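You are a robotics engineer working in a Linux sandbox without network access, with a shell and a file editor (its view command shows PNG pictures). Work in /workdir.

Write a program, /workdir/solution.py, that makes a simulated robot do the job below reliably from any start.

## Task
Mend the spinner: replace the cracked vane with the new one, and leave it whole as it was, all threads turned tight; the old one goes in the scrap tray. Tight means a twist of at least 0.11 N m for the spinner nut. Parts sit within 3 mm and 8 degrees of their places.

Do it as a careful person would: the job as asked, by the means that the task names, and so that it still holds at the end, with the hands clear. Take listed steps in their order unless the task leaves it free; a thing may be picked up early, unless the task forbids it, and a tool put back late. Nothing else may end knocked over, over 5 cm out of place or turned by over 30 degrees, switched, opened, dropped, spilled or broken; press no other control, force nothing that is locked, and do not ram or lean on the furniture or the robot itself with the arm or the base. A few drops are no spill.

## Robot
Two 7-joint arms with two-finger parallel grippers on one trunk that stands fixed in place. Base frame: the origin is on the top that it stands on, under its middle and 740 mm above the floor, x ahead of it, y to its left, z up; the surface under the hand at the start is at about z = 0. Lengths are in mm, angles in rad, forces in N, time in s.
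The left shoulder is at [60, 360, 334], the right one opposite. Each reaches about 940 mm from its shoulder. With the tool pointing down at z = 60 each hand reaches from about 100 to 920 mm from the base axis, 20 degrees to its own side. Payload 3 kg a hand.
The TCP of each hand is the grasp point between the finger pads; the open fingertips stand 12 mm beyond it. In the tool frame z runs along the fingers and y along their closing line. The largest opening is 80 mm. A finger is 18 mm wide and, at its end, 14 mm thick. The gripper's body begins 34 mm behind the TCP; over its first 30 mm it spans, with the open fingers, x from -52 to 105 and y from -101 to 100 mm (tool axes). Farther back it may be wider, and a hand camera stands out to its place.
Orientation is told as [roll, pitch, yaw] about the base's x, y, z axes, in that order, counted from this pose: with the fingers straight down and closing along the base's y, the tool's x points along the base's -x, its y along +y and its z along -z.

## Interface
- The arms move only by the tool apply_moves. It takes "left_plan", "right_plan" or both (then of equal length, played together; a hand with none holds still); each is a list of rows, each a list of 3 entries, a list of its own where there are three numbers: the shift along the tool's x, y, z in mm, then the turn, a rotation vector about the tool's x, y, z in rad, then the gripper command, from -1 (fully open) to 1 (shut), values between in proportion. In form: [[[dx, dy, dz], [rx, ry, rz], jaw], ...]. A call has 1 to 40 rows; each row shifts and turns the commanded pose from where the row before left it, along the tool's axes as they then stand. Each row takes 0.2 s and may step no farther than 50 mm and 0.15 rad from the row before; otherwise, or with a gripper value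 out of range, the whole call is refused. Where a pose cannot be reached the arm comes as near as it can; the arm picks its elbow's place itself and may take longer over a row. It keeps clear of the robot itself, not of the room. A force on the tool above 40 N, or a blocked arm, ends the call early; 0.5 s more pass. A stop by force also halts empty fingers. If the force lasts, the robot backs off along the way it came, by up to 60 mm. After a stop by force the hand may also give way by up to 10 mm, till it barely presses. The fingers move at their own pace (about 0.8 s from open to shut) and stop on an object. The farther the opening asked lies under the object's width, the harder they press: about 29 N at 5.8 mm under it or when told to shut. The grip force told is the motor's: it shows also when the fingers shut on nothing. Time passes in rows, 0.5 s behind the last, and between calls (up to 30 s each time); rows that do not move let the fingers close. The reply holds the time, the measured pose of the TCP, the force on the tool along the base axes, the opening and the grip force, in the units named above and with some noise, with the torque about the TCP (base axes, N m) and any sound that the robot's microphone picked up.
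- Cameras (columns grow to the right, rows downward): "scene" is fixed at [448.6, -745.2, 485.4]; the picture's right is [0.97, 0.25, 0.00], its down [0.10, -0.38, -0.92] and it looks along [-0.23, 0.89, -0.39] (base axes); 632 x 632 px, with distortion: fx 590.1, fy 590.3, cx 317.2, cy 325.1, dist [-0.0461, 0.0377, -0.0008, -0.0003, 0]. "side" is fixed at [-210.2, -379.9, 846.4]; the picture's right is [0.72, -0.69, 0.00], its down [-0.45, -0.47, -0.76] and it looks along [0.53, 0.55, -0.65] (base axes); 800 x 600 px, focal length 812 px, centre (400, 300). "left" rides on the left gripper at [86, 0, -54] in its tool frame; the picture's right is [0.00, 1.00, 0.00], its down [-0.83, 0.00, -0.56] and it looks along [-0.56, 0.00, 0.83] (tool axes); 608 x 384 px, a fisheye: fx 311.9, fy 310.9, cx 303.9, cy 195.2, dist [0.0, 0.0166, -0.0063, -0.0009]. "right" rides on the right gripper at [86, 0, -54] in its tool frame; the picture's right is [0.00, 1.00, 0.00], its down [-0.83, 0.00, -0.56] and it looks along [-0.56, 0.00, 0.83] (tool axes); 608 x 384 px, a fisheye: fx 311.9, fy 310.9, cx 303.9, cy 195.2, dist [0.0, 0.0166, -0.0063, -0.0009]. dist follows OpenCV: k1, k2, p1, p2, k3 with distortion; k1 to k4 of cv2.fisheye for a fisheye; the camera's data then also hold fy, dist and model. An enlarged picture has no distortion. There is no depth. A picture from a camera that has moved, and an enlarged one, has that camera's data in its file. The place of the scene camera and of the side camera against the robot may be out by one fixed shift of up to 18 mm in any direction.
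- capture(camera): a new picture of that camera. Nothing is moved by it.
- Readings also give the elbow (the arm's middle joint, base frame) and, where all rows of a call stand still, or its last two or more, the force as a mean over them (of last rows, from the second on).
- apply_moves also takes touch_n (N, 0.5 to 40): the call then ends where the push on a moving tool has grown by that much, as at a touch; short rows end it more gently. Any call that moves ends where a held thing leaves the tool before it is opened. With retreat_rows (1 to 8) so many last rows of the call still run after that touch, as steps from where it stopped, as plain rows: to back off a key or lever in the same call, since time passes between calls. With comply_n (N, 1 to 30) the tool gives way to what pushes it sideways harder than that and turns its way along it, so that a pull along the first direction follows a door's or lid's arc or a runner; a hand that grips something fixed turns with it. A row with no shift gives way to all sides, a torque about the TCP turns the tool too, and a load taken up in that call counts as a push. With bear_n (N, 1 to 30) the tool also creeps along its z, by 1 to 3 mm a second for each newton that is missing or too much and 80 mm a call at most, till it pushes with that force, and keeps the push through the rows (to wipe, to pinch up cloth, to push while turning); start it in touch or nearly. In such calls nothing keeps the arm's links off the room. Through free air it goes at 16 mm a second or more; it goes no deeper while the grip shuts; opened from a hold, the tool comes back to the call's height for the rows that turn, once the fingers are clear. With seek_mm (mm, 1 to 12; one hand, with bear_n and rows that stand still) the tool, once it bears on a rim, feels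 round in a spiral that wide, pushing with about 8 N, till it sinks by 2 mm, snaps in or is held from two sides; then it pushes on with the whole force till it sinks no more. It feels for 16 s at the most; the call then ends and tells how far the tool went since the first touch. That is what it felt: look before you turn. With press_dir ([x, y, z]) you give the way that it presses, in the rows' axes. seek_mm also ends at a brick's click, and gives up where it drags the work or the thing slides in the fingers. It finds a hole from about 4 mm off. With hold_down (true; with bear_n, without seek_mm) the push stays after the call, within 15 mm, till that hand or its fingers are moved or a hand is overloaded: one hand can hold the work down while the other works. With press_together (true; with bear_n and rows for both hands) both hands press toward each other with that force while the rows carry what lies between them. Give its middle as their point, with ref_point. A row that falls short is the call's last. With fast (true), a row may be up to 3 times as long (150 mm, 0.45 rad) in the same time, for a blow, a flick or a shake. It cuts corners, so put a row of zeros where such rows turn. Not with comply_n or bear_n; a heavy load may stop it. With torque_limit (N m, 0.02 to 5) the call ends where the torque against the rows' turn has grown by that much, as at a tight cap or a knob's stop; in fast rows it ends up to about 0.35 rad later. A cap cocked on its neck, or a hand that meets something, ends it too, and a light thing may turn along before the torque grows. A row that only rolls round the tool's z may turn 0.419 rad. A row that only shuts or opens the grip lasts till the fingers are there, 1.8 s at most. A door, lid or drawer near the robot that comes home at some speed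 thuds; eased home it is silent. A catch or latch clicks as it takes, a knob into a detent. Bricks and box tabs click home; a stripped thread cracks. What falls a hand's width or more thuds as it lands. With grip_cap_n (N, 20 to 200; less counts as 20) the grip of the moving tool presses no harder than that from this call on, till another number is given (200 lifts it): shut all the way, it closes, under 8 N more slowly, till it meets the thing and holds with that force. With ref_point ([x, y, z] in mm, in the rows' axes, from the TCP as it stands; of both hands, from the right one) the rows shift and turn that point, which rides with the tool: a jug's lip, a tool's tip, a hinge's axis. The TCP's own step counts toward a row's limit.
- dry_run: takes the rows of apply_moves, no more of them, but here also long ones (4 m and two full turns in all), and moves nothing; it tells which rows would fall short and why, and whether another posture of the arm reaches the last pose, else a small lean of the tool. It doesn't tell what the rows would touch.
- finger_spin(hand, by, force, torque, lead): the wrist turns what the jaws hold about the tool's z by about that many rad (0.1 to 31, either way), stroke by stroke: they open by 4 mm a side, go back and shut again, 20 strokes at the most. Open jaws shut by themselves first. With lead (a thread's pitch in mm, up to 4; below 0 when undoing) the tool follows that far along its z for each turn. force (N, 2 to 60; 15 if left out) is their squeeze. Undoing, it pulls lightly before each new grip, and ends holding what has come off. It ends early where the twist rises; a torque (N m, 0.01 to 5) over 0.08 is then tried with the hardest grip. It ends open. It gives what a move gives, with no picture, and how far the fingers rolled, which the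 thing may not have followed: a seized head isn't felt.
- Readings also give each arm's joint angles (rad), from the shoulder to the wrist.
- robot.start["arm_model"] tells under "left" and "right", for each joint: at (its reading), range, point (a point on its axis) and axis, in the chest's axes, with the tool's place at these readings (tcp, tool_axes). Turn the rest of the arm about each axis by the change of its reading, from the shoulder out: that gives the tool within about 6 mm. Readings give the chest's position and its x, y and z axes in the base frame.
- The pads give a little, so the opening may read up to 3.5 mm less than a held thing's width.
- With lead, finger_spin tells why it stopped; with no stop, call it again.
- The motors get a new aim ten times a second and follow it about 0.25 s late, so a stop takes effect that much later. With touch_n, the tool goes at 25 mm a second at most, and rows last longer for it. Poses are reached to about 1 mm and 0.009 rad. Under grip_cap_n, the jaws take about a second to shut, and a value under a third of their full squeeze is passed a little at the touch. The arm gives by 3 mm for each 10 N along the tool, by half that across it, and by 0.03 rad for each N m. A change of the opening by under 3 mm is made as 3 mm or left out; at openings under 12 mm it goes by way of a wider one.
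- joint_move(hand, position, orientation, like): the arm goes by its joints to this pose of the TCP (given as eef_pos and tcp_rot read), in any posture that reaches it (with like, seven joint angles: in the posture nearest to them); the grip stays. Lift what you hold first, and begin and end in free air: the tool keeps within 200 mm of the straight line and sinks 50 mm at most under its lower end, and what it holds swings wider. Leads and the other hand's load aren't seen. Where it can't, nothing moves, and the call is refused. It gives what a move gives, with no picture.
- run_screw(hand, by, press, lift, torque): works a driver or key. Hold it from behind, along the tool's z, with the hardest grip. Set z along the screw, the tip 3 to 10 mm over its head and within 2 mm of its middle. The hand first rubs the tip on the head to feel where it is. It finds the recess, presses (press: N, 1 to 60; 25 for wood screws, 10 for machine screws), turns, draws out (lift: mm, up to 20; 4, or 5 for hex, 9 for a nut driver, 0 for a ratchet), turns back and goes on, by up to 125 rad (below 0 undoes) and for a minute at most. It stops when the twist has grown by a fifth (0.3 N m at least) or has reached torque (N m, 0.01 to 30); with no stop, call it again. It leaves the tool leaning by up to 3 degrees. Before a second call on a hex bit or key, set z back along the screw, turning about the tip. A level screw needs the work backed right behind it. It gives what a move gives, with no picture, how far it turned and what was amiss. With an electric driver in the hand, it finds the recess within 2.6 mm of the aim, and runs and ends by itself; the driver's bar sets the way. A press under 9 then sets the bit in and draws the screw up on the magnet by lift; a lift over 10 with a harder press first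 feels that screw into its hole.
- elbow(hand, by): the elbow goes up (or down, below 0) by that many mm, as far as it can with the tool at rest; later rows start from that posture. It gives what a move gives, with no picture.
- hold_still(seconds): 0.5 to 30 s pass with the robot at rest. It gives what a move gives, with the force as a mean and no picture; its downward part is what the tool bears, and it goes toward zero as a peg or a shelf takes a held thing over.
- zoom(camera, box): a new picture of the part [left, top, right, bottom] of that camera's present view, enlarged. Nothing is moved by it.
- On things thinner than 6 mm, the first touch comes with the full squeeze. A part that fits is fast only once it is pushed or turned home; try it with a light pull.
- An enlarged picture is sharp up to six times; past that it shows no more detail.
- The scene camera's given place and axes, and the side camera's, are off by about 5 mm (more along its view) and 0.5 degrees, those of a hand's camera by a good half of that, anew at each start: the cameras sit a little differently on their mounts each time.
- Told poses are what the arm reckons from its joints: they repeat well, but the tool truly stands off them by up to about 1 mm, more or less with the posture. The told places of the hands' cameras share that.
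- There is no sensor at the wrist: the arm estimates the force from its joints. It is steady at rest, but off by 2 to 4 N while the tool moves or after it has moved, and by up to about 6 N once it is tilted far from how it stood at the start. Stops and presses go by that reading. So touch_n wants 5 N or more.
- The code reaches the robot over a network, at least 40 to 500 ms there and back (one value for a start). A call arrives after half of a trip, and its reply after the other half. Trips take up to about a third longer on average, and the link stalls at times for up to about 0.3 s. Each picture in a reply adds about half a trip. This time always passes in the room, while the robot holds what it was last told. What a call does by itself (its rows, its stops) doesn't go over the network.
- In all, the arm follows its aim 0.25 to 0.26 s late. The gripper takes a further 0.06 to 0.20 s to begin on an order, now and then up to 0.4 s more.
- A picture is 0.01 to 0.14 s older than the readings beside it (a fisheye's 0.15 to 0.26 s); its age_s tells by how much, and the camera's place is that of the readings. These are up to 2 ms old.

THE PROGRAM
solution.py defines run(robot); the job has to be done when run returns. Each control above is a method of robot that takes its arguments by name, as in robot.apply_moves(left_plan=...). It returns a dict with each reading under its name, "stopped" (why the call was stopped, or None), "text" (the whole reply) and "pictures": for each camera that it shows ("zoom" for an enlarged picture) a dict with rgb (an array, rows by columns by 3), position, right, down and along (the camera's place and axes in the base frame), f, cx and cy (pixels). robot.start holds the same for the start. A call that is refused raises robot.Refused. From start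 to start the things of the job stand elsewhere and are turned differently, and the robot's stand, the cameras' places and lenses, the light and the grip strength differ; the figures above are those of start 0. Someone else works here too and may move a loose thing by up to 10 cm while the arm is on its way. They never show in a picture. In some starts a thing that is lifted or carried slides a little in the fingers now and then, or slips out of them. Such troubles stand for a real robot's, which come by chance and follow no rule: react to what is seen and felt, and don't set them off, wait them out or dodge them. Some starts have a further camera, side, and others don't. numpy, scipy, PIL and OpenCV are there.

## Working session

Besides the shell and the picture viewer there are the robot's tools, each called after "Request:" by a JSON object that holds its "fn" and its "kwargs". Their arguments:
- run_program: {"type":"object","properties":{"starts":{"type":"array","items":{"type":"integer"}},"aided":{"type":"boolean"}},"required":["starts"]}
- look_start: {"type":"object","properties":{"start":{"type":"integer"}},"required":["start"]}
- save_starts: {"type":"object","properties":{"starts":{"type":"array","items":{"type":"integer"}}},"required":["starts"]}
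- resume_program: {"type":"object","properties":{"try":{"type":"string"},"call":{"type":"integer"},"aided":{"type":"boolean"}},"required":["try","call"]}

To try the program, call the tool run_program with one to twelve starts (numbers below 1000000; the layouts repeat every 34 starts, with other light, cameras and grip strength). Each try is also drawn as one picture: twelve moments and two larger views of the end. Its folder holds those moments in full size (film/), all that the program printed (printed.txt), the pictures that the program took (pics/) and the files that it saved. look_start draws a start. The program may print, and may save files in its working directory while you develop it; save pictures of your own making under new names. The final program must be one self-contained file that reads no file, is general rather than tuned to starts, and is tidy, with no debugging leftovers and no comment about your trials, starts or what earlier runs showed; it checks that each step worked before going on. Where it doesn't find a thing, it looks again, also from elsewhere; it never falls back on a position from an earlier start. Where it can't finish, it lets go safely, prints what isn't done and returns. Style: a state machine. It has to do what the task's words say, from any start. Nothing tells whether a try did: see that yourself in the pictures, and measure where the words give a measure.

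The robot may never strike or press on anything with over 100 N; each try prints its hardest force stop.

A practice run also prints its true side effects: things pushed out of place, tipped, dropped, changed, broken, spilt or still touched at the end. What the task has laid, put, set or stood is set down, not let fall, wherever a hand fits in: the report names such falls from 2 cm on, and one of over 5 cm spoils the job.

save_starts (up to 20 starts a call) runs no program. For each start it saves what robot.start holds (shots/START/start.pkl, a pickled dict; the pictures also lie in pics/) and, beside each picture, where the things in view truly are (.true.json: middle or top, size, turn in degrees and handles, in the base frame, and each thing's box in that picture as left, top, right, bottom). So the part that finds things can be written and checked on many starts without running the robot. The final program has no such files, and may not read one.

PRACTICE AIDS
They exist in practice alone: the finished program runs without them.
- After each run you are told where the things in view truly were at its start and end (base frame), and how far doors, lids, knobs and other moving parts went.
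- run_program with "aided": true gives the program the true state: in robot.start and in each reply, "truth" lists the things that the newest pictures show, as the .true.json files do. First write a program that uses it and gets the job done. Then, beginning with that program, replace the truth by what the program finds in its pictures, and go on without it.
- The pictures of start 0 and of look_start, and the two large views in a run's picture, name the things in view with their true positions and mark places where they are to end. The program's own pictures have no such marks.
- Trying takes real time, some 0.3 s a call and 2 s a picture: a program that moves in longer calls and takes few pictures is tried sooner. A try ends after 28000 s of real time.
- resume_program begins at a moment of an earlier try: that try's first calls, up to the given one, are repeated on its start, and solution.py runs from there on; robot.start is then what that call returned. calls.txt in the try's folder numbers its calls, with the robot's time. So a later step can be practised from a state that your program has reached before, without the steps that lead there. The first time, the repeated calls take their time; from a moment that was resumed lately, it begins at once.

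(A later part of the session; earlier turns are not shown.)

```bash
cd /workdir && ls && wc -l src/*.py && cat src/motion.py
```

```text
a1.py
data.py
dsheet.py
e1.py
e2.py
e3.py
e4.py
e5.py
kin.py
lg.py
lib0.py
mock.py
my
o1.txt
o2.txt
pics
runs
sheet.py
shots
slides.py
solution.py
src
start0
t1.py
t10.py
t11.py
t2.py
t3.py
t4.py
t5.py
t6.py
t7.py
t8.py
t9.py
vt.py
  209 src/collect.py
   40 src/models.py
  126 src/motion.py
  102 src/solids.py
  130 src/view.py
  607 total
import cv2
import numpy as np
from numpy.linalg import inv, norm
from scipy.spatial.transform import Rotation

UP = np.array([0.0, 0.0, 1.0])
rad = np.radians


def wrap(angle, period=2 * np.pi):
    return (angle + period / 2) % period - period / 2


def heading(yaw):
    return np.array([np.cos(yaw), np.sin(yaw), 0.0])


def tool_axes(yaw, tilt, roll=0.0):
    """Axes of a tool that points down but for a lean of `tilt` toward `yaw`."""
    return Rotation.from_euler("xyz", [roll, tilt, yaw]).as_matrix() @ np.diag([-1.0, 1.0, -1.0])


def project(pic, points):
    """Pixel positions of base-frame points in a fisheye or an enlarged picture."""
    rel = np.asarray(points, float) - pic["position"]
    x, y, z = rel @ pic["right"], rel @ pic["down"], rel @ pic["along"]
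    if pic.get("model") == "fisheye":
        r = np.hypot(x, y) + 1e-9
        angle = np.arctan2(r, z)
        scale = angle * np.polyval([*pic["dist"][::-1], 1.0], angle ** 2) / r
    else:
        scale = 1 / np.maximum(z, 1e-3)
    return np.stack([pic["cx"] + pic["f"] * x * scale, pic["cy"] + pic.get("fy", pic["f"]) * y * scale], -1)


class Arm:
    """One arm: keeps track of its commanded pose and turns poses into rows."""

    def __init__(self, robot, name):
        self.robot, self.name = robot, name
        self.side = 1 if name == "left" else -1
        self.shoulder = np.array([60.0, 360.0 * self.side, 334.0])
        self.reply = robot.start
        self.jaw = -1.0
        self.yaw = 0.0
        self.adopt()

    def read(self, key):
        return np.array(self.reply[f"{self.name}_{key}"], float)

    def measured(self):
        roll, tilt, yaw = self.read("tcp_rot")
        return self.read("eef_pos"), tool_axes(yaw, tilt, roll)

    def adopt(self):
        """Take the measured pose as the commanded one, as the robot does after a stop."""
        self.place, self.axes = self.measured()
        _, self.tilt, yaw = self.read("tcp_rot")
        guess = self.bearing(self.place) + self.side * self.read("joint angles")[6]
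        self.yaw = guess + wrap(yaw - guess)

    def bearing(self, place):
        return np.arctan2(place[1] - self.shoulder[1], place[0] - self.shoulder[0])

    def row(self, shift=(0, 0, 0), turn=(0, 0, 0)):
        """One row, rounded as the robot rounds it, and booked."""
        shift, turn = np.round(shift, 1), np.round(turn, 3)
        self.place = self.place + self.axes @ shift
        self.axes = self.axes @ Rotation.from_rotvec(turn).as_matrix()
        return [shift.tolist(), turn.tolist(), self.jaw]

    def rows_to(self, place, yaw=None, tilt=None, step=40.0):
        start = np.r_[self.place, self.yaw, self.tilt]
        end = np.r_[place, self.yaw if yaw is None else yaw, self.tilt if tilt is None else tilt]
        gap = end - start
        count = int(np.ceil(max(np.linalg.norm(gap[:3]) / step, np.linalg.norm(gap[3:]) / 0.125, 1)))
        rows = []
        for pose in np.linspace(start, end, count + 1)[1:]:
            turn = Rotation.from_matrix(self.axes.T @ tool_axes(*pose[3:])).as_rotvec()
            turn *= min(1.0, 0.145 / (np.linalg.norm(turn) + 1e-9))
            rows.append(self.row(self.axes.T @ (pose[:3] - self.place), turn))
        self.yaw, self.tilt = end[3:]
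        return rows

    def rows_turning(self, angle, lead=0.0, step=0.418):
        """Rows that turn the upright tool about the vertical and follow a thread of that lead."""
        count = int(np.ceil(abs(angle) / step))
        heights = self.place[2] + np.linspace(0, lead * angle / (2 * np.pi), count + 1)[1:]
        self.yaw += round(angle / count, 3) * count
        return [self.row((0, 0, self.place[2] - z), (0, 0, -angle / count)) for z in heights]

    def rows_gripping(self, opening):
        self.jaw = float(np.clip(1 - opening / 40, -1, 1))
        return [self.row()]

    def play(self, rows, free=True, **options):
        """Run rows; tells why they were stopped, if they were."""
        for first in range(0, len(rows), 40):
            self.reply = self.robot.apply_moves(**{self.name + "_plan": rows[first:first + 40]}, **options)
            if self.reply["stopped"]:
                self.adopt()
                return self.reply["stopped"]
        if free:
            place, axes = self.measured()
            error = Rotation.from_matrix(self.axes.T @ axes).as_rotvec()
            if np.linalg.norm(place - self.place) < 3 and np.linalg.norm(error) < 0.02:
                self.place = (self.place + place) / 2
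                self.axes = self.axes @ Rotation.from_rotvec(error / 2).as_matrix()
        return None

    def go(self, place, yaw=None, tilt=None, step=40.0, **options):
        return self.play(self.rows_to(place, yaw, tilt, step), **options)

    def rows_over(self, place, yaw, tilt, height):
        """Rows that rise to a safe height, cross over and sink to the place."""
        rows = []
        if self.place[2] < height - 1:
            rows += self.rows_to([*self.place[:2], height])
        rows += self.rows_to([*place[:2], max(height, place[2])], yaw, tilt)
        if place[2] < height - 1:
            rows += self.rows_to(place)
        return rows


def camera_pose(pic):
    return frame(pic["position"], np.transpose([pic["right"], pic["down"], pic["along"]]))
```

```bash
cd /workdir && cat src/solids.py src/models.py
```

```text
def frame(place=(0, 0, 0), axes=np.eye(3)):
    pose = np.eye(4)
    pose[:3, :3], pose[:3, 3] = axes, place
    return pose


def turned(turn, place=(0, 0, 0)):
    return frame(place, Rotation.from_rotvec(turn).as_matrix())


def carry(pose, points):
    return np.asarray(points, float) @ pose[:3, :3].T + pose[:3, 3]


def lattice(spans, grain):
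    """Points `grain` apart that fill the box which reaches that far along each axis."""
    counts = np.ceil(np.divide(spans, grain)).astype(int)
    return grain * (np.indices(2 * counts + 1).reshape(len(counts), -1).T - counts)


def segment(start, end):
    """Points along a line, each with its direction."""
    way = np.subtract(end, start, dtype=float)
    length = np.linalg.norm(way)
    count = int(np.ceil(2 * np.sqrt(length)))
    shares = (np.arange(count)[:, None] + 0.5) / count
    return np.hstack([start + shares * way, np.tile(way / length, (count, 1))])


def circle(radius, z):
    """Points round the z axis, each with its direction."""
    angles = np.linspace(0, 2 * np.pi, int(14 * np.sqrt(radius)), endpoint=False)
    cos, sin, zero = np.cos(angles), np.sin(angles), 0 * angles
    return np.stack([radius * cos, radius * sin, zero + z, -sin, cos, zero], 1)


class Tube:
    """A cylinder along z with bevelled ends and, if wanted, a countersunk bore."""

    def __init__(self, radius, bottom, top, bevel=0.0, bore=0.0, sink=0.0, pose=np.eye(4)):
        self.radius, self.bottom, self.top = radius, bottom, top
        self.bevel, self.bore, self.sink, self.pose = bevel, bore, sink, pose
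        self.skin = np.vstack([circle(radius, z)[:, :3] for z in np.linspace(bottom, top, 2 + int(top - bottom) // 40)])

    def distance(self, points):
        r, z = np.hypot(points[..., 0], points[..., 1]), points[..., 2]
        ends, wall = np.maximum(self.bottom - z, z - self.top), r - self.radius
        gaps = [ends, wall, 0.707 * (ends + wall + self.bevel)]
        if self.bore:
            gaps += [self.bore - r, 0.707 * (ends + self.bore - r + self.sink)]
        return np.max(gaps, 0)

    def edges(self, eye):
        rims = {(self.radius, self.bevel), (self.radius - self.bevel, 0)}
        if self.bore:
            rims |= {(self.bore, self.sink), (self.bore + self.sink, 0)}
        lines = [circle(r, z) for r, depth in sorted(rims) for z in (self.bottom + depth, self.top - depth)]
        if np.hypot(*eye[:2]) > self.radius:
            spread = np.arccos(self.radius / np.hypot(*eye[:2]))
            for angle in np.arctan2(eye[1], eye[0]) + spread * np.array([-1, 1]):
                flank = self.radius * heading(angle)
                lines.append(segment(flank + self.bottom * UP, flank + self.top * UP))
        return np.vstack(lines)


class Box:
    def __init__(self, xs, ys, zs, pose=np.eye(4)):
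        self.low, self.high = np.sort([xs, ys, zs]).T.astype(float)
        self.pose = pose
        corners = np.array([np.where(pick, self.high, self.low) for pick in np.ndindex(2, 2, 2)])
        self.lines = np.vstack([segment(corners[i], corners[i + bit])
                                for i in range(8) for bit in (1, 2, 4) if not i & bit])
        self.skin = np.vstack([corners, self.lines[:, :3]])

    def distance(self, points):
        return np.maximum(self.low - points, points - self.high).max(-1)

    def edges(self, eye):
        return self.lines


class Shape:
    """A rigid group of tubes and boxes."""

    def __init__(self, *solids):
        self.solids = solids
        self.skin = np.vstack([carry(solid.pose, solid.skin) for solid in solids])

    def distance(self, points):
        return np.min([solid.distance(carry(inv(solid.pose), points)) for solid in self.solids], 0)

    def outline(self, eye):
        """Points and directions of the edges that can be seen from the eye."""
        lines = [(solid.pose, solid.edges(carry(inv(solid.pose), eye))) for solid in self.solids]
        points = np.vstack([carry(pose, line[:, :3]) for pose, line in lines])
        tangents = np.vstack([line[:, 3:] @ pose[:3, :3].T for pose, line in lines])
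        rays = (eye - points) / np.linalg.norm(eye - points, axis=1)[:, None]
        steps = np.r_[0.3, 0.6, 1.0, 1.5, 2:20, 20:70:2]
        shown = self.distance(points + steps[:, None, None] * rays).min(0) > -0.04
        return points[shown], tangents[shown]

ACROSS = (np.pi / 2, 0, 0)
VANE = Shape(Tube(10.75, 0, 40, 0.3, 5, 1),
             *[Box((10.5 * side, 34 * side), (-1.5, 1.5), (15.5, 24.5)) for side in (-1, 1)],
             *[Tube(19, -1.6, 1.6, pose=turned(ACROSS, (52 * side, 0, 20))) for side in (-1, 1)])
SPACER = Shape(Tube(8.75, 0, 14, 0.3, 5, 1))
WASHER = Shape(Tube(13.75, 0, 9, 0.4, 5, 1))
NUT = Shape(Tube(12.8, 5, 14, 0.4, 3.35, 0.8), Tube(7, 0, 5, 0, 3.35))
FOOT = Shape(Tube(60, 0, 12))
TIP = Shape(Tube(4.25, 190, 201, 1), Tube(3, 199, 217, 1.1))
FLAT = Shape(Tube(1.9, 216.9, 217))
BOARD = Shape(Box((-150, 150), (-110, 110), (0, 9)))
TRAY = Shape(*[Box((-95, 95), (72 * side, 75 * side), (0, 30)) for side in (-1, 1)],
             *[Box((92 * side, 95 * side), (-75, 75), (0, 30)) for side in (-1, 1)])
LEAFLET = Shape(Box((0, 315), (-210, 210), (-3, 0), pose=turned((0, rad(-57), 0))))
SEAT = dict(nut=201, washer=190, green=150, spacer=136, cracked=96, new=96, red=42)
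SH = dict(nut=NUT, washer=WASHER, spacer=SPACER, green=VANE, new=VANE, cracked=VANE, red=VANE)


def fingers(opening):
    solids = []
    for side in (-1, 1):
        at = side * opening / 2
        solids += [Box((-9.3, 9.3), (at + 0.5 * side, at + 14 * side), (-7.5, 9.5)),
                   Box((-10, 10), (-side, 12 * side), (-36, 3), pose=turned((rad(24) * side, 0, 0), (0, at + 7.5 * side, -7)))]
    return Shape(*solids, *[Box((-22, 22), (y, y + 34), (-64, -34)) for y in range(-102, 100, 34)])

FIXTURES = Shape(Tube(45, 0, 260), Box((0, 65), (-35, 35), (0, 150)),
                 *[Tube(85, 0, 260, pose=frame((60, 360 * side, 0))) for side in (-1, 1)])
HUES = dict(blue=(-2, 0, 2), green=(-1.2, 2.4, -1.2), red=(2, -1, -1), brass=(1, 0.6, -1.6), black=(-0.5, -0.5, -0.5),
            white=(0, 0, 3.5), wood=(2, 1, -3), pale=(1.3, 1.3, 1.3), shade=(-1, -1, -1))
HUE = dict(nut='brass', washer='black', spacer='white', green='green', new='blue', cracked='blue', red='red')
def spun(place, yaws): return [turned(y * UP, place) for y in rad(yaws)]
def yaw_of(pose): return np.arctan2(pose[1, 0], pose[0, 0])
def shifts(spans,grain,axes=np.eye(3)): return [frame(s) for s in lattice(spans,grain)@axes.T]
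def placed(shape,pose):
    import copy
    out=[]
    for s in shape.solids: s=copy.copy(s); s.pose=pose@s.pose; out.append(s)
    return out
```

```bash
cd /workdir && cat src/view.py
```

```text
class View:
    """A picture, its camera's place and a mask of the pixels that show what is looked for."""

    def __init__(self, pic):
        self.pic, self.eye = pic, pic["position"]
        self.log = np.log(pic["rgb"].astype(np.float32) + 12)
        self.clear = np.ones(self.log.shape[:2], np.float32)

    def pixels(self, points):
        return project(self.pic, points)

    def scale(self, points):
        """Pixels for each millimetre there."""
        return self.pic["f"] / np.median(norm(points - self.eye, axis=-1))

    def sample(self, image, pixels):
        pixels = pixels.astype(np.float32)
        return cv2.remap(image, pixels[..., 0], pixels[..., 1], cv2.INTER_LINEAR)

    def silhouette(self, shape, pose):
        mask = np.zeros(self.clear.shape, np.uint8)
        for solid in shape.solids:
            pixels = np.clip(self.pixels(carry(pose @ solid.pose, solid.skin)), -3e4, 3e4)
            cv2.fillConvexPoly(mask, cv2.convexHull(np.int32(8 * pixels)), 1, shift=3)
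        return mask

    def hide(self, shape, pose):
        self.clear[self.silhouette(shape, pose) > 0] = 0

    def overhead(self, centre, size, grain):
        """The picture as it falls on the level plane through `centre`, `grain` mm to a pixel."""
        steps = grain * np.arange(-size, size + 1)
        xs, ys = np.meshgrid(steps, -steps)
        pixels = self.pixels(centre + np.dstack([xs, ys, 0 * xs]))
        smooth = cv2.GaussianBlur(self.pic["rgb"], (0, 0), max(0.3, 0.4 * grain * self.scale(centre)))
        x, y, z = (self.eye - centre) / grain
        top = View(dict(rgb=self.sample(smooth, pixels), position=self.eye, f=z, cx=size + x, cy=size - y,
                        right=heading(0), down=heading(-np.pi / 2), along=-UP))
        top.clear = np.float32(self.sample(self.clear, pixels) > 0.99)
        return top

    def evidence(self, hue, window):
        """1 where a pixel stands out from its surroundings by that hue, -1 where not, 0 where hidden."""
        level = self.log @ np.float32(hue)
        level -= np.median(level[self.clear > 0]) if self.clear.any() else 0
        coded = np.uint8(np.clip(128 + 40 * level * self.clear, 0, 255))
        around = (cv2.medianBlur(coded, min(window | 1, 255)).astype(np.float32) - 128) / 40
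        return np.clip(2 * (level - around) - 1, -1, 1) * self.clear

    def search(self, shape, hue, poses, span, grain, count=1):
        """Shift poses, which stand at one place, by up to `span` to where silhouette and colour fit best.

        Gives the best few as pairs of a score (up to 1) and a pose."""
        middle = carry(poses[0], shape.skin.mean(0) * UP)
        middle[2] = min(middle[2], poses[0][2, 3] + 20)
        extent = norm(shape.skin, axis=1).max()
        reach, play = int(1.6 * extent / grain) + 4, int(span / grain)
        top = self.overhead(middle, reach + play, grain)
        evidence = top.evidence(hue, 4 * reach)
        margin = cv2.getStructuringElement(cv2.MORPH_ELLIPSE, (2 * int(max(0.15 * extent, 4) / grain) + 3,) * 2)
        scores = []
        for pose in poses:
            inside = top.silhouette(shape, pose)[play:play + 2 * reach + 1, play:play + 2 * reach + 1]
            around = cv2.dilate(inside, margin) - inside
            template = np.float32(inside / max(inside.sum(), 1) - around / max(around.sum(), 1)) / 2
            scores.append(cv2.matchTemplate(evidence, template, cv2.TM_CCORR))
        best, which, found = np.max(scores, 0), np.argmax(scores, 0), []
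        for _ in range(count):
            row, column = np.unravel_index(best.argmax(), best.shape)
            shift = grain * np.array([column - play, play - row, 0])
            found.append((best[row, column], frame(shift) @ poses[which[row, column]]))
            cv2.circle(best, (int(column), int(row)), reach // 2, -1, -1)
        return found

    def outline(self, shape, pose):
        """The edges of a shape that this picture can show, and the directions across them in it."""
        points, tangents = shape.outline(carry(inv(pose), self.eye))
        pixels = self.pixels(carry(pose, points))
        along = self.pixels(carry(pose, points + 0.1 * tangents)) - pixels
        shown = self.sample(self.clear, pixels[None])[0] > 0.99
        return points[shown], (along[:, ::-1] * [1, -1] / (norm(along, axis=1)[:, None] + 1e-9))[shown]

    def jumps(self, pixels, normals, blur):
        """How much the colour changes across these pixels."""
        image = cv2.GaussianBlur(self.log, (0, 0), blur)
        ahead, behind = self.sample(image, pixels + blur * normals), self.sample(image, pixels - blur * normals)
        return np.sqrt(((ahead - behind) ** 2).mean(-1)) * (np.minimum(ahead, behind).min(-1) > 2.4)

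    def best_of(self, shape, pose, moves, grain, faint=0.1):
        """The pose after that one of the moves, about `grain` apart, which lays its outline best on edges."""
        local, normals = self.outline(shape, pose)
        if len(local) < 10:
            return pose
        points = carry(pose, local)
        pixels = self.pixels(np.array([carry(move, points) for move in moves]))
        jumps = self.jumps(pixels, normals, max(0.7, 0.5 * grain * self.scale(points)))
        return moves[np.argmax((jumps / (jumps + faint)).mean(1))] @ pose

    def pull(self, shape, pose, slack, reach, faint):
        """Normal equations that draw an outline to the edges within reach, and the share that has one."""
        local, normals = self.outline(shape, pose)
        if len(local) < 10:
            return np.zeros((6, 6)), np.zeros(6), 0.0
        pixels = self.pixels(carry(pose, local))
        width = max(reach * self.scale(carry(pose, local)), 1.0)
        offsets = np.linspace(-1.5, 1.5, 31)
        jumps = self.jumps(pixels + width * offsets[:, None, None] * normals, normals, max(0.7, width / 4))
        peaks = (jumps >= np.roll(jumps, 1, 0)) & (jumps >= np.roll(jumps, -1, 0)) & (jumps > faint / 3)
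        votes = peaks * jumps / (jumps + faint) * np.exp(-offsets[:, None] ** 2)
        misses, weights = width * offsets[votes.argmax(0)], votes.max(0) ** 2
        nudged = [pose @ turned(way[3:], way[:3]) for way in np.diag(0.01 * slack)]
        slopes = np.array([((self.pixels(carry(near, local)) - pixels) * normals).sum(1) for near in nudged]) / 0.01
        weighted = slopes * weights / (0.7 * width) ** 2
        return weighted @ slopes.T, weighted @ misses, np.mean(weights > 0.1)


def refine(views, shape, pose, slack, reaches=(1.0, 0.7, 0.5, 0.4, 0.3, 0.25), faint=0.1):
    """Pull a pose on till its outline lies on the edges in the views.

    `slack` tells how far it is expected to shift and to turn, along and about its own axes.
    Gives the pose and the share of the outline that then lies on an edge."""
    slack, moved = np.asarray(slack, float), np.zeros(6)
    for reach in reaches:
        stiffness, force, shares = zip(*[view.pull(shape, pose, slack, reach, faint) for view in views])
        step = np.linalg.solve(sum(stiffness) + np.eye(6), sum(force) - moved)
        moved += step
        pose = pose @ turned(slack[3:] * step[3:], slack[:3] * step[:3])
    return pose, min(shares)
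```

```bash
cd /workdir && cat src/collect.py
```

```text
import pickle, re
LOG = open('log.txt', 'w', buffering=1)
def log(*a): print(*a, file=LOG)
PARTS = dict(nut=(26, 14, 0, 13.4, 'spinner nut'), washer=(27.5, 9, 0, 13.4, 'thrust washer'), green=(21, 40, 45, 41, 'green vane'),
             spacer=(17.5, 14, 45, 16.5, 'vane spacer'), cracked=(21, 40, 45, 41, 'cracked vane'), new=(21, 40, 45, 41, 'new vane'))
SEAT = dict(nut=201, washer=190, green=150, spacer=136, cracked=96, new=96)
class Quit(Exception): pass
class Spy:
    def __init__(s, robot):
        s.robot, s.start, s.Refused = robot, robot.start, robot.Refused; s.T = {}; s.upd(robot.start); s.tag = ''; s.n = 0
    def upd(s, r):
        out = []
        for t in r.get('truth', []):
            n = t['name']
            if n == 'scrap': t = dict(t, centre=t['top'], tilt=0); n = 'scrap tray'
            elif n == 'scrap tray': continue
            if 'centre' not in t or 'yaw' not in t: continue
            if n == 'vane spacer' and abs(t['centre'][2] - 89) < 2.5: n = 'low spacer'
            o = s.T.get(n)
            if o is None or np.abs(np.array(t['centre']) - o['shown'][:3]).max() > 1.1 or abs(t['yaw'] - o['shown'][3]) > 1.1 or abs(t['tilt'] - o['shown'][4]) > 0.9:
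                t['shown'] = np.r_[t['centre'], t['yaw'], t['tilt']]; out.append(f"{n} {t['shown'].astype(int).tolist()}")
            else: t['shown'] = o['shown']
            s.T[n] = t
        return out
    def __getattr__(s, name):
        def call(**kw):
            r = getattr(s.robot, name)(**kw); s.n += 1
            moved = s.upd(r)
            h = 'left' if 'left_plan' in kw or kw.get('hand') == 'left' else 'right'
            if name == 'dry_run': log(f'#{s.n} dry', h, r['text'][:300].replace('\n', ' | '), {k: v for k, v in r.items() if k not in ('text', 'truth', 'pictures')})
            elif h + '_eef_pos' in r:
                extra = [l for l in r['text'].split('\n') if not l.startswith(('left', 'right', 'chest', 'clock', 'head'))]
                log(f"#{s.n} {r['clock']:.1f} {h[0]} {s.tag}", r[h+'_eef_pos'], r[h+'_tcp_rot'], 'F', r[h+'_ft_force'], 'M', r[h+'_moment'][2], 'o', r[h+'_opening'], r[h+'_grip_force'], 'q', np.round(r[h+'_joint angles'], 1).tolist(), extra or '')
            if moved: log('      >>', '; '.join(moved))
            return r
        return call
class Job:
    def __init__(s, robot):
        s.robot = Spy(robot); s.T = s.robot.T; s.n = 0
        s.L, s.R = Arm(s.robot, 'left'), Arm(s.robot, 'right')
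        s.mount = {}
        for a in (s.L, s.R):
            pic = robot.start['pictures'][a.name]; p, R = a.measured()
            s.mount[a.name] = dict(pic, position=R.T @ (pic['position'] - p), **{k: R.T @ pic[k] for k in ('right', 'down', 'along')})
    def tag(s, t): s.robot.tag = t
    def snap(s, arm, tag, P=None, half=30):
        p, R = arm.measured(); m = s.mount[arm.name]
        if P is None: r = s.robot.capture(camera=arm.name); pic = r['pictures'][arm.name]; box = None
        else:
            q = R.T @ (np.asarray(P) - p); u, v = project(m, q); h = max(50, m['f'] * np.arctan(half / np.linalg.norm(q - m['position'])))
            box = [int(max(0, u-h)), int(max(0, v-h)), int(min(608, u+h)), int(min(384, v+h))]
            r = s.robot.zoom(camera=arm.name, box=box); pic = r['pictures']['zoom']
        pickle.dump(dict(tag=tag, arm=arm.name, pic=pic, box=box, truth=dict(s.T), seen=[t['name'] for t in r.get('truth', [])], p=p, R=R, opening=arm.read('opening')), open(f'd{s.n:03d}_{tag}.pkl', 'wb')); s.n += 1
    def where(s, part):
        t = s.T[PARTS[part][4]]; c = np.array(t['centre']); c[2] -= PARTS[part][1]/2
        return c, rad(t['yaw'])
    def axis(s): return np.array([*s.T['spinner foot']['centre'][:2], 0.])
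    def tcp(s, part, c, az):
        w, h, tilt, gz, _ = PARTS[part]
        return c + gz*UP + heading(az) * (2 if tilt > 30 else 0), az, rad(tilt)
    def over(s, arm, p, az, tilt, z=290):
        s.tag('over'); st = arm.play(arm.rows_over(np.asarray(p, float), az, tilt, z))
        if st or np.linalg.norm(arm.read('eef_pos') - p) > 4: raise Quit(f'over failed {st}')
    def inhand(s, arm, part):
        c, _ = s.where(part); t = s.T[PARTS[part][4]]
        off = c - arm.read('eef_pos'); u = heading(arm.yaw); v = heading(arm.yaw + np.pi/2)
        log('      in hand', part, np.round([off @ u, off @ v, off[2]], 1), 'tilt', t['tilt'], 'relyaw', round(np.degrees(wrap(rad(t['yaw']) - arm.yaw, np.pi))))
        if np.linalg.norm(off + PARTS[part][3]*UP) > 25:
            s.snap(arm, 'lost_' + part); s.robot.hold_still(seconds=2); s.snap(arm, 'lost_' + part); s.robot.capture(camera='scene')
            return None
        return off
    def pick(s, arm, part, az, on_rod):
        w, h = PARTS[part][:2]; vane = h > 30
        arm.jaw = 1 - (w + 14)/40
        for _ in range(3):
            c, yaw = s.where(part); p, az, tilt = s.tcp(part, c, az)
            hover = p + 50*UP
            if on_rod: hover[2] = 250
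            s.over(arm, hover, az, tilt, 290 if np.linalg.norm((hover - arm.place)[:2]) > 20 else 0)
            s.snap(arm, 'full_' + part)
            s.snap(arm, 'hover_' + part, c + h*UP, 80 if vane else 30)
            if np.linalg.norm(s.where(part)[0] - c) < 3: break
        if s.T[PARTS[part][4]]['tilt'] > 10: raise Quit(part + ' lies')
        s.tag('down ' + part); arm.go(p, az, tilt, step=12, touch_n=12)
        s.snap(arm, 'at_' + part, c + h*UP, 25)
        s.tag('shut'); arm.play(arm.rows_gripping(0), free=False)
        if part == 'nut' and on_rod: s.unscrew(arm)
        top = 217 + 14 + PARTS[part][3] if on_rod else p[2] + 30
        s.tag('lift'); arm.go([*arm.place[:2], top], step=12, touch_n=15)
        s.snap(arm, 'held_' + part, arm.place + (h - PARTS[part][3])*UP, 80 if vane else 25)
        if s.inhand(arm, part) is None: raise Lost(part)
        return wrap(s.where(part)[1] - arm.yaw)
    def unscrew(s, arm):
        s.tag('break'); arm.play(arm.rows_turning(.24, 1, .03), free=False)
        s.tag('undo'); arm.play(arm.rows_turning(4.76, 1), free=False)
        for k in range(7):
            arm.play(arm.rows_gripping(35) + arm.rows_turning(-5) + arm.rows_gripping(0) + arm.rows_turning(5, 1), free=False)
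        s.snap(arm, 'undone', arm.place, 25)
        s.tag('pull'); arm.go(arm.place + 2*UP, free=False); s.inhand(arm, 'nut')
    def put(s, arm, part, c, az):
        p, az, tilt = s.tcp(part, c, az); h = PARTS[part][1]
        s.over(arm, p + 35*UP, az, tilt)
        s.snap(arm, 'full_carried_' + part)
        s.snap(arm, 'carried_' + part, arm.place + (h - PARTS[part][3])*UP, 80 if h > 30 else 25)
        off = s.inhand(arm, part)
        if off is None: raise Lost(part)
        s.tag('set'); arm.go(c - off - 1.0*UP, az, tilt, step=8, touch_n=10, free=False)
        s.tag('open'); arm.play(arm.rows_gripping(PARTS[part][0] + 14))
        s.tag('up'); arm.go(p + 50*UP, az, tilt, step=20)
        s.snap(arm, 'put_' + part, c + h*UP, 80 if h > 30 else 30)
    def fit(s, arm, part, az):
        h = PARTS[part][1]
        for _ in range(3):
            S = s.axis()
            p, az, tilt = s.tcp(part, S + 232*UP, az)
            s.over(arm, p + (30*heading(az) if tilt else 0), az, tilt, 290 if np.linalg.norm((p - arm.place)[:2]) > 50 else 0)
            s.snap(arm, 'full_beside_' + part)
            s.snap(arm, 'beside_' + part, S + 217*UP, 30)
            if np.linalg.norm(S - s.axis()) < 3: break
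        s.snap(arm, 'carried_' + part, arm.place + (h - PARTS[part][3])*UP, 80 if h > 30 else 25)
        off = s.inhand(arm, part)
        if off is None: raise Lost(part)
        s.tag('align'); arm.go(S + 222*UP - off, az, tilt, step=15)
        s.snap(arm, 'aligned_' + part, arm.place + (h - PARTS[part][3])*UP, 25)
        if part == 'nut':
            s.tag('on'); arm.go(S + 206.3*UP - off, az, tilt, step=4, touch_n=9, free=False)
            s.snap(arm, 'on_' + part, arm.place, 25)
            s.tag('do')
            for k in range(7):
                arm.play(arm.rows_turning(-5, 1) + arm.rows_gripping(35) + arm.rows_turning(5) + arm.rows_gripping(0), free=False)
            s.tag('do'); arm.play(arm.rows_turning(-2, 1), free=False)
            s.snap(arm, 'spun', arm.place, 25)
            s.tag('spin'); arm.reply = s.robot.finger_spin(hand='right', by=2.5, lead=1.0, force=20, torque=0.2); arm.adopt()
            s.snap(arm, 'spun', arm.place, 25)
            s.tag('shut'); arm.play(arm.rows_gripping(0), free=False)
            for k in range(5): s.tag('more'); arm.play(arm.rows_turning(-.03, 0, .03) + [arm.row()]*2, free=False)
            s.snap(arm, 'spun', arm.place, 25)
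        else:
            s.tag('on'); arm.go(S + (SEAT[part] - 1)*UP - off, az, tilt, step=12, touch_n=12, free=False)
            s.inhand(arm, part)
            s.snap(arm, 'on_' + part, S + (SEAT[part] + h)*UP, 25)
        s.tag('open'); arm.play(arm.rows_gripping(PARTS[part][0] + 14))
        s.tag('up'); arm.go([*arm.place[:2], 250], step=25)
        s.snap(arm, 'fitted_' + part, S + (SEAT[part] + h)*UP, 80 if h > 30 else 30)
    def rest(s, arm):
        s.tag('rest'); arm.play(arm.rows_over(np.array([400, 400*arm.side, 400.]), 0., rad(30), 300))
class Lost(Exception): pass
def retry(f):
    for k in range(3):
        try: return f(k == 0)
        except Lost as e: log('LOST', e)
    raise Quit('lost thrice')
def run(robot):
    try: job(robot)
    except Quit as e: log('QUIT', e); print('QUIT', e)
def job(robot):
    j = Job(robot); L, R = j.L, j.R
    for a in (L, R):
        j.snap(a, 'start')
        for y in (-44, 44): j.snap(a, 'pad', a.place + a.axes @ [0, y, 2], 10)
    j.rest(L)
    j.snap(L, 'survey')
    keep = (R.place, R.axes, R.yaw, R.tilt); j.robot.dry_run(right_plan=R.rows_to([330, 40, 400], 0, rad(34))); R.place, R.axes, R.yaw, R.tilt = keep
    j.over(R, [330, 40, 400], 0, rad(34), 380)
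    j.snap(R, 'survey')
    j.robot.capture(camera='scene')
    def normal(arm, want):
        S = j.axis(); yv = rad(j.T['spinner foot']['yaw'])
        cands = arm.bearing(S) + arm.side * rad(np.arange(-30, 71, 5))
        return min(cands, key=lambda z: abs(wrap(z - yv - np.pi/2, np.pi)) + 0.4*abs(z - arm.bearing(S) - arm.side*0.3))
    def on_rod(part): return np.linalg.norm((j.where(part)[0] - j.axis())[:2]) < 4
    tr = np.array(j.T['scrap tray']['centre'])
    spots = dict(nut=np.array([540, -345, 0.]), washer=np.array([485, -380, 0.]))
    azs = dict(nut=0.0, washer=0.0)
    def move(arm, part, az, spot, az2):
        def f(first):
            j.pick(arm, part, az, on_rod(part) if first else False); j.put(arm, part, spot, az2)
        retry(f)
    move(R, 'nut', R.bearing(j.axis()) - 1.7, spots['nut'], azs['nut'])
    move(R, 'washer', R.bearing(j.axis()) - 1.0, spots['washer'], azs['washer'])
    j.rest(R)
    B = np.array(j.T['vane board']['centre']); B[2] = 9; bu = rad(j.T['vane board']['yaw']) + np.pi/2
    u, v = heading(bu), heading(bu + np.pi/2)
    spots.update(green=B + 115*u + 45*v, spacer=B + 40*u - 70*v); azs.update(green=bu + .25, spacer=bu + .15)
    az = normal(L, 0); delta = wrap(az - rad(j.T['spinner foot']['yaw']) - np.pi/2, np.pi); log('left az', np.degrees(az), 'delta', np.degrees(delta))
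    move(L, 'green', az, spots['green'], azs['green'])
    move(L, 'spacer', az, spots['spacer'], azs['spacer'])
    j.rest(L)
    def scrap(first):
        rel = j.pick(R, 'cracked', normal(R, 0), on_rod('cracked'))
        tr = np.array(j.T['scrap tray']['centre']); tr[2] = 4
        azt = rad(-30) + np.clip(wrap(rad(j.T['scrap tray']['yaw']) - rel - rad(-30), np.pi), -.6, .25)
        j.put(R, 'cracked', tr, azt)
    retry(scrap)
    j.rest(R)
    def refit(arm, part, az1, az):
        def f(first):
            rel = j.pick(arm, part, az1() if callable(az1) else az1, False)
            j.fit(arm, part, az + wrap(rad(j.T['red vane']['yaw']) - rel - az, np.pi) if part in ('new', 'green') else az)
        retry(f)
    refit(L, 'new', lambda: wrap(j.where('new')[1] + np.pi/2, np.pi) + max(delta, -.2), az)
    refit(L, 'spacer', azs['spacer'], az)
    refit(L, 'green', azs['green'], az)
    j.rest(L)
    refit(R, 'washer', 0., R.bearing(j.axis()) - 1.0)
    refit(R, 'nut', 0., R.bearing(j.axis()) + 3.2)
    j.over(R, [330, 40, 400], 0, rad(34), 300)
    j.snap(R, 'final')
```

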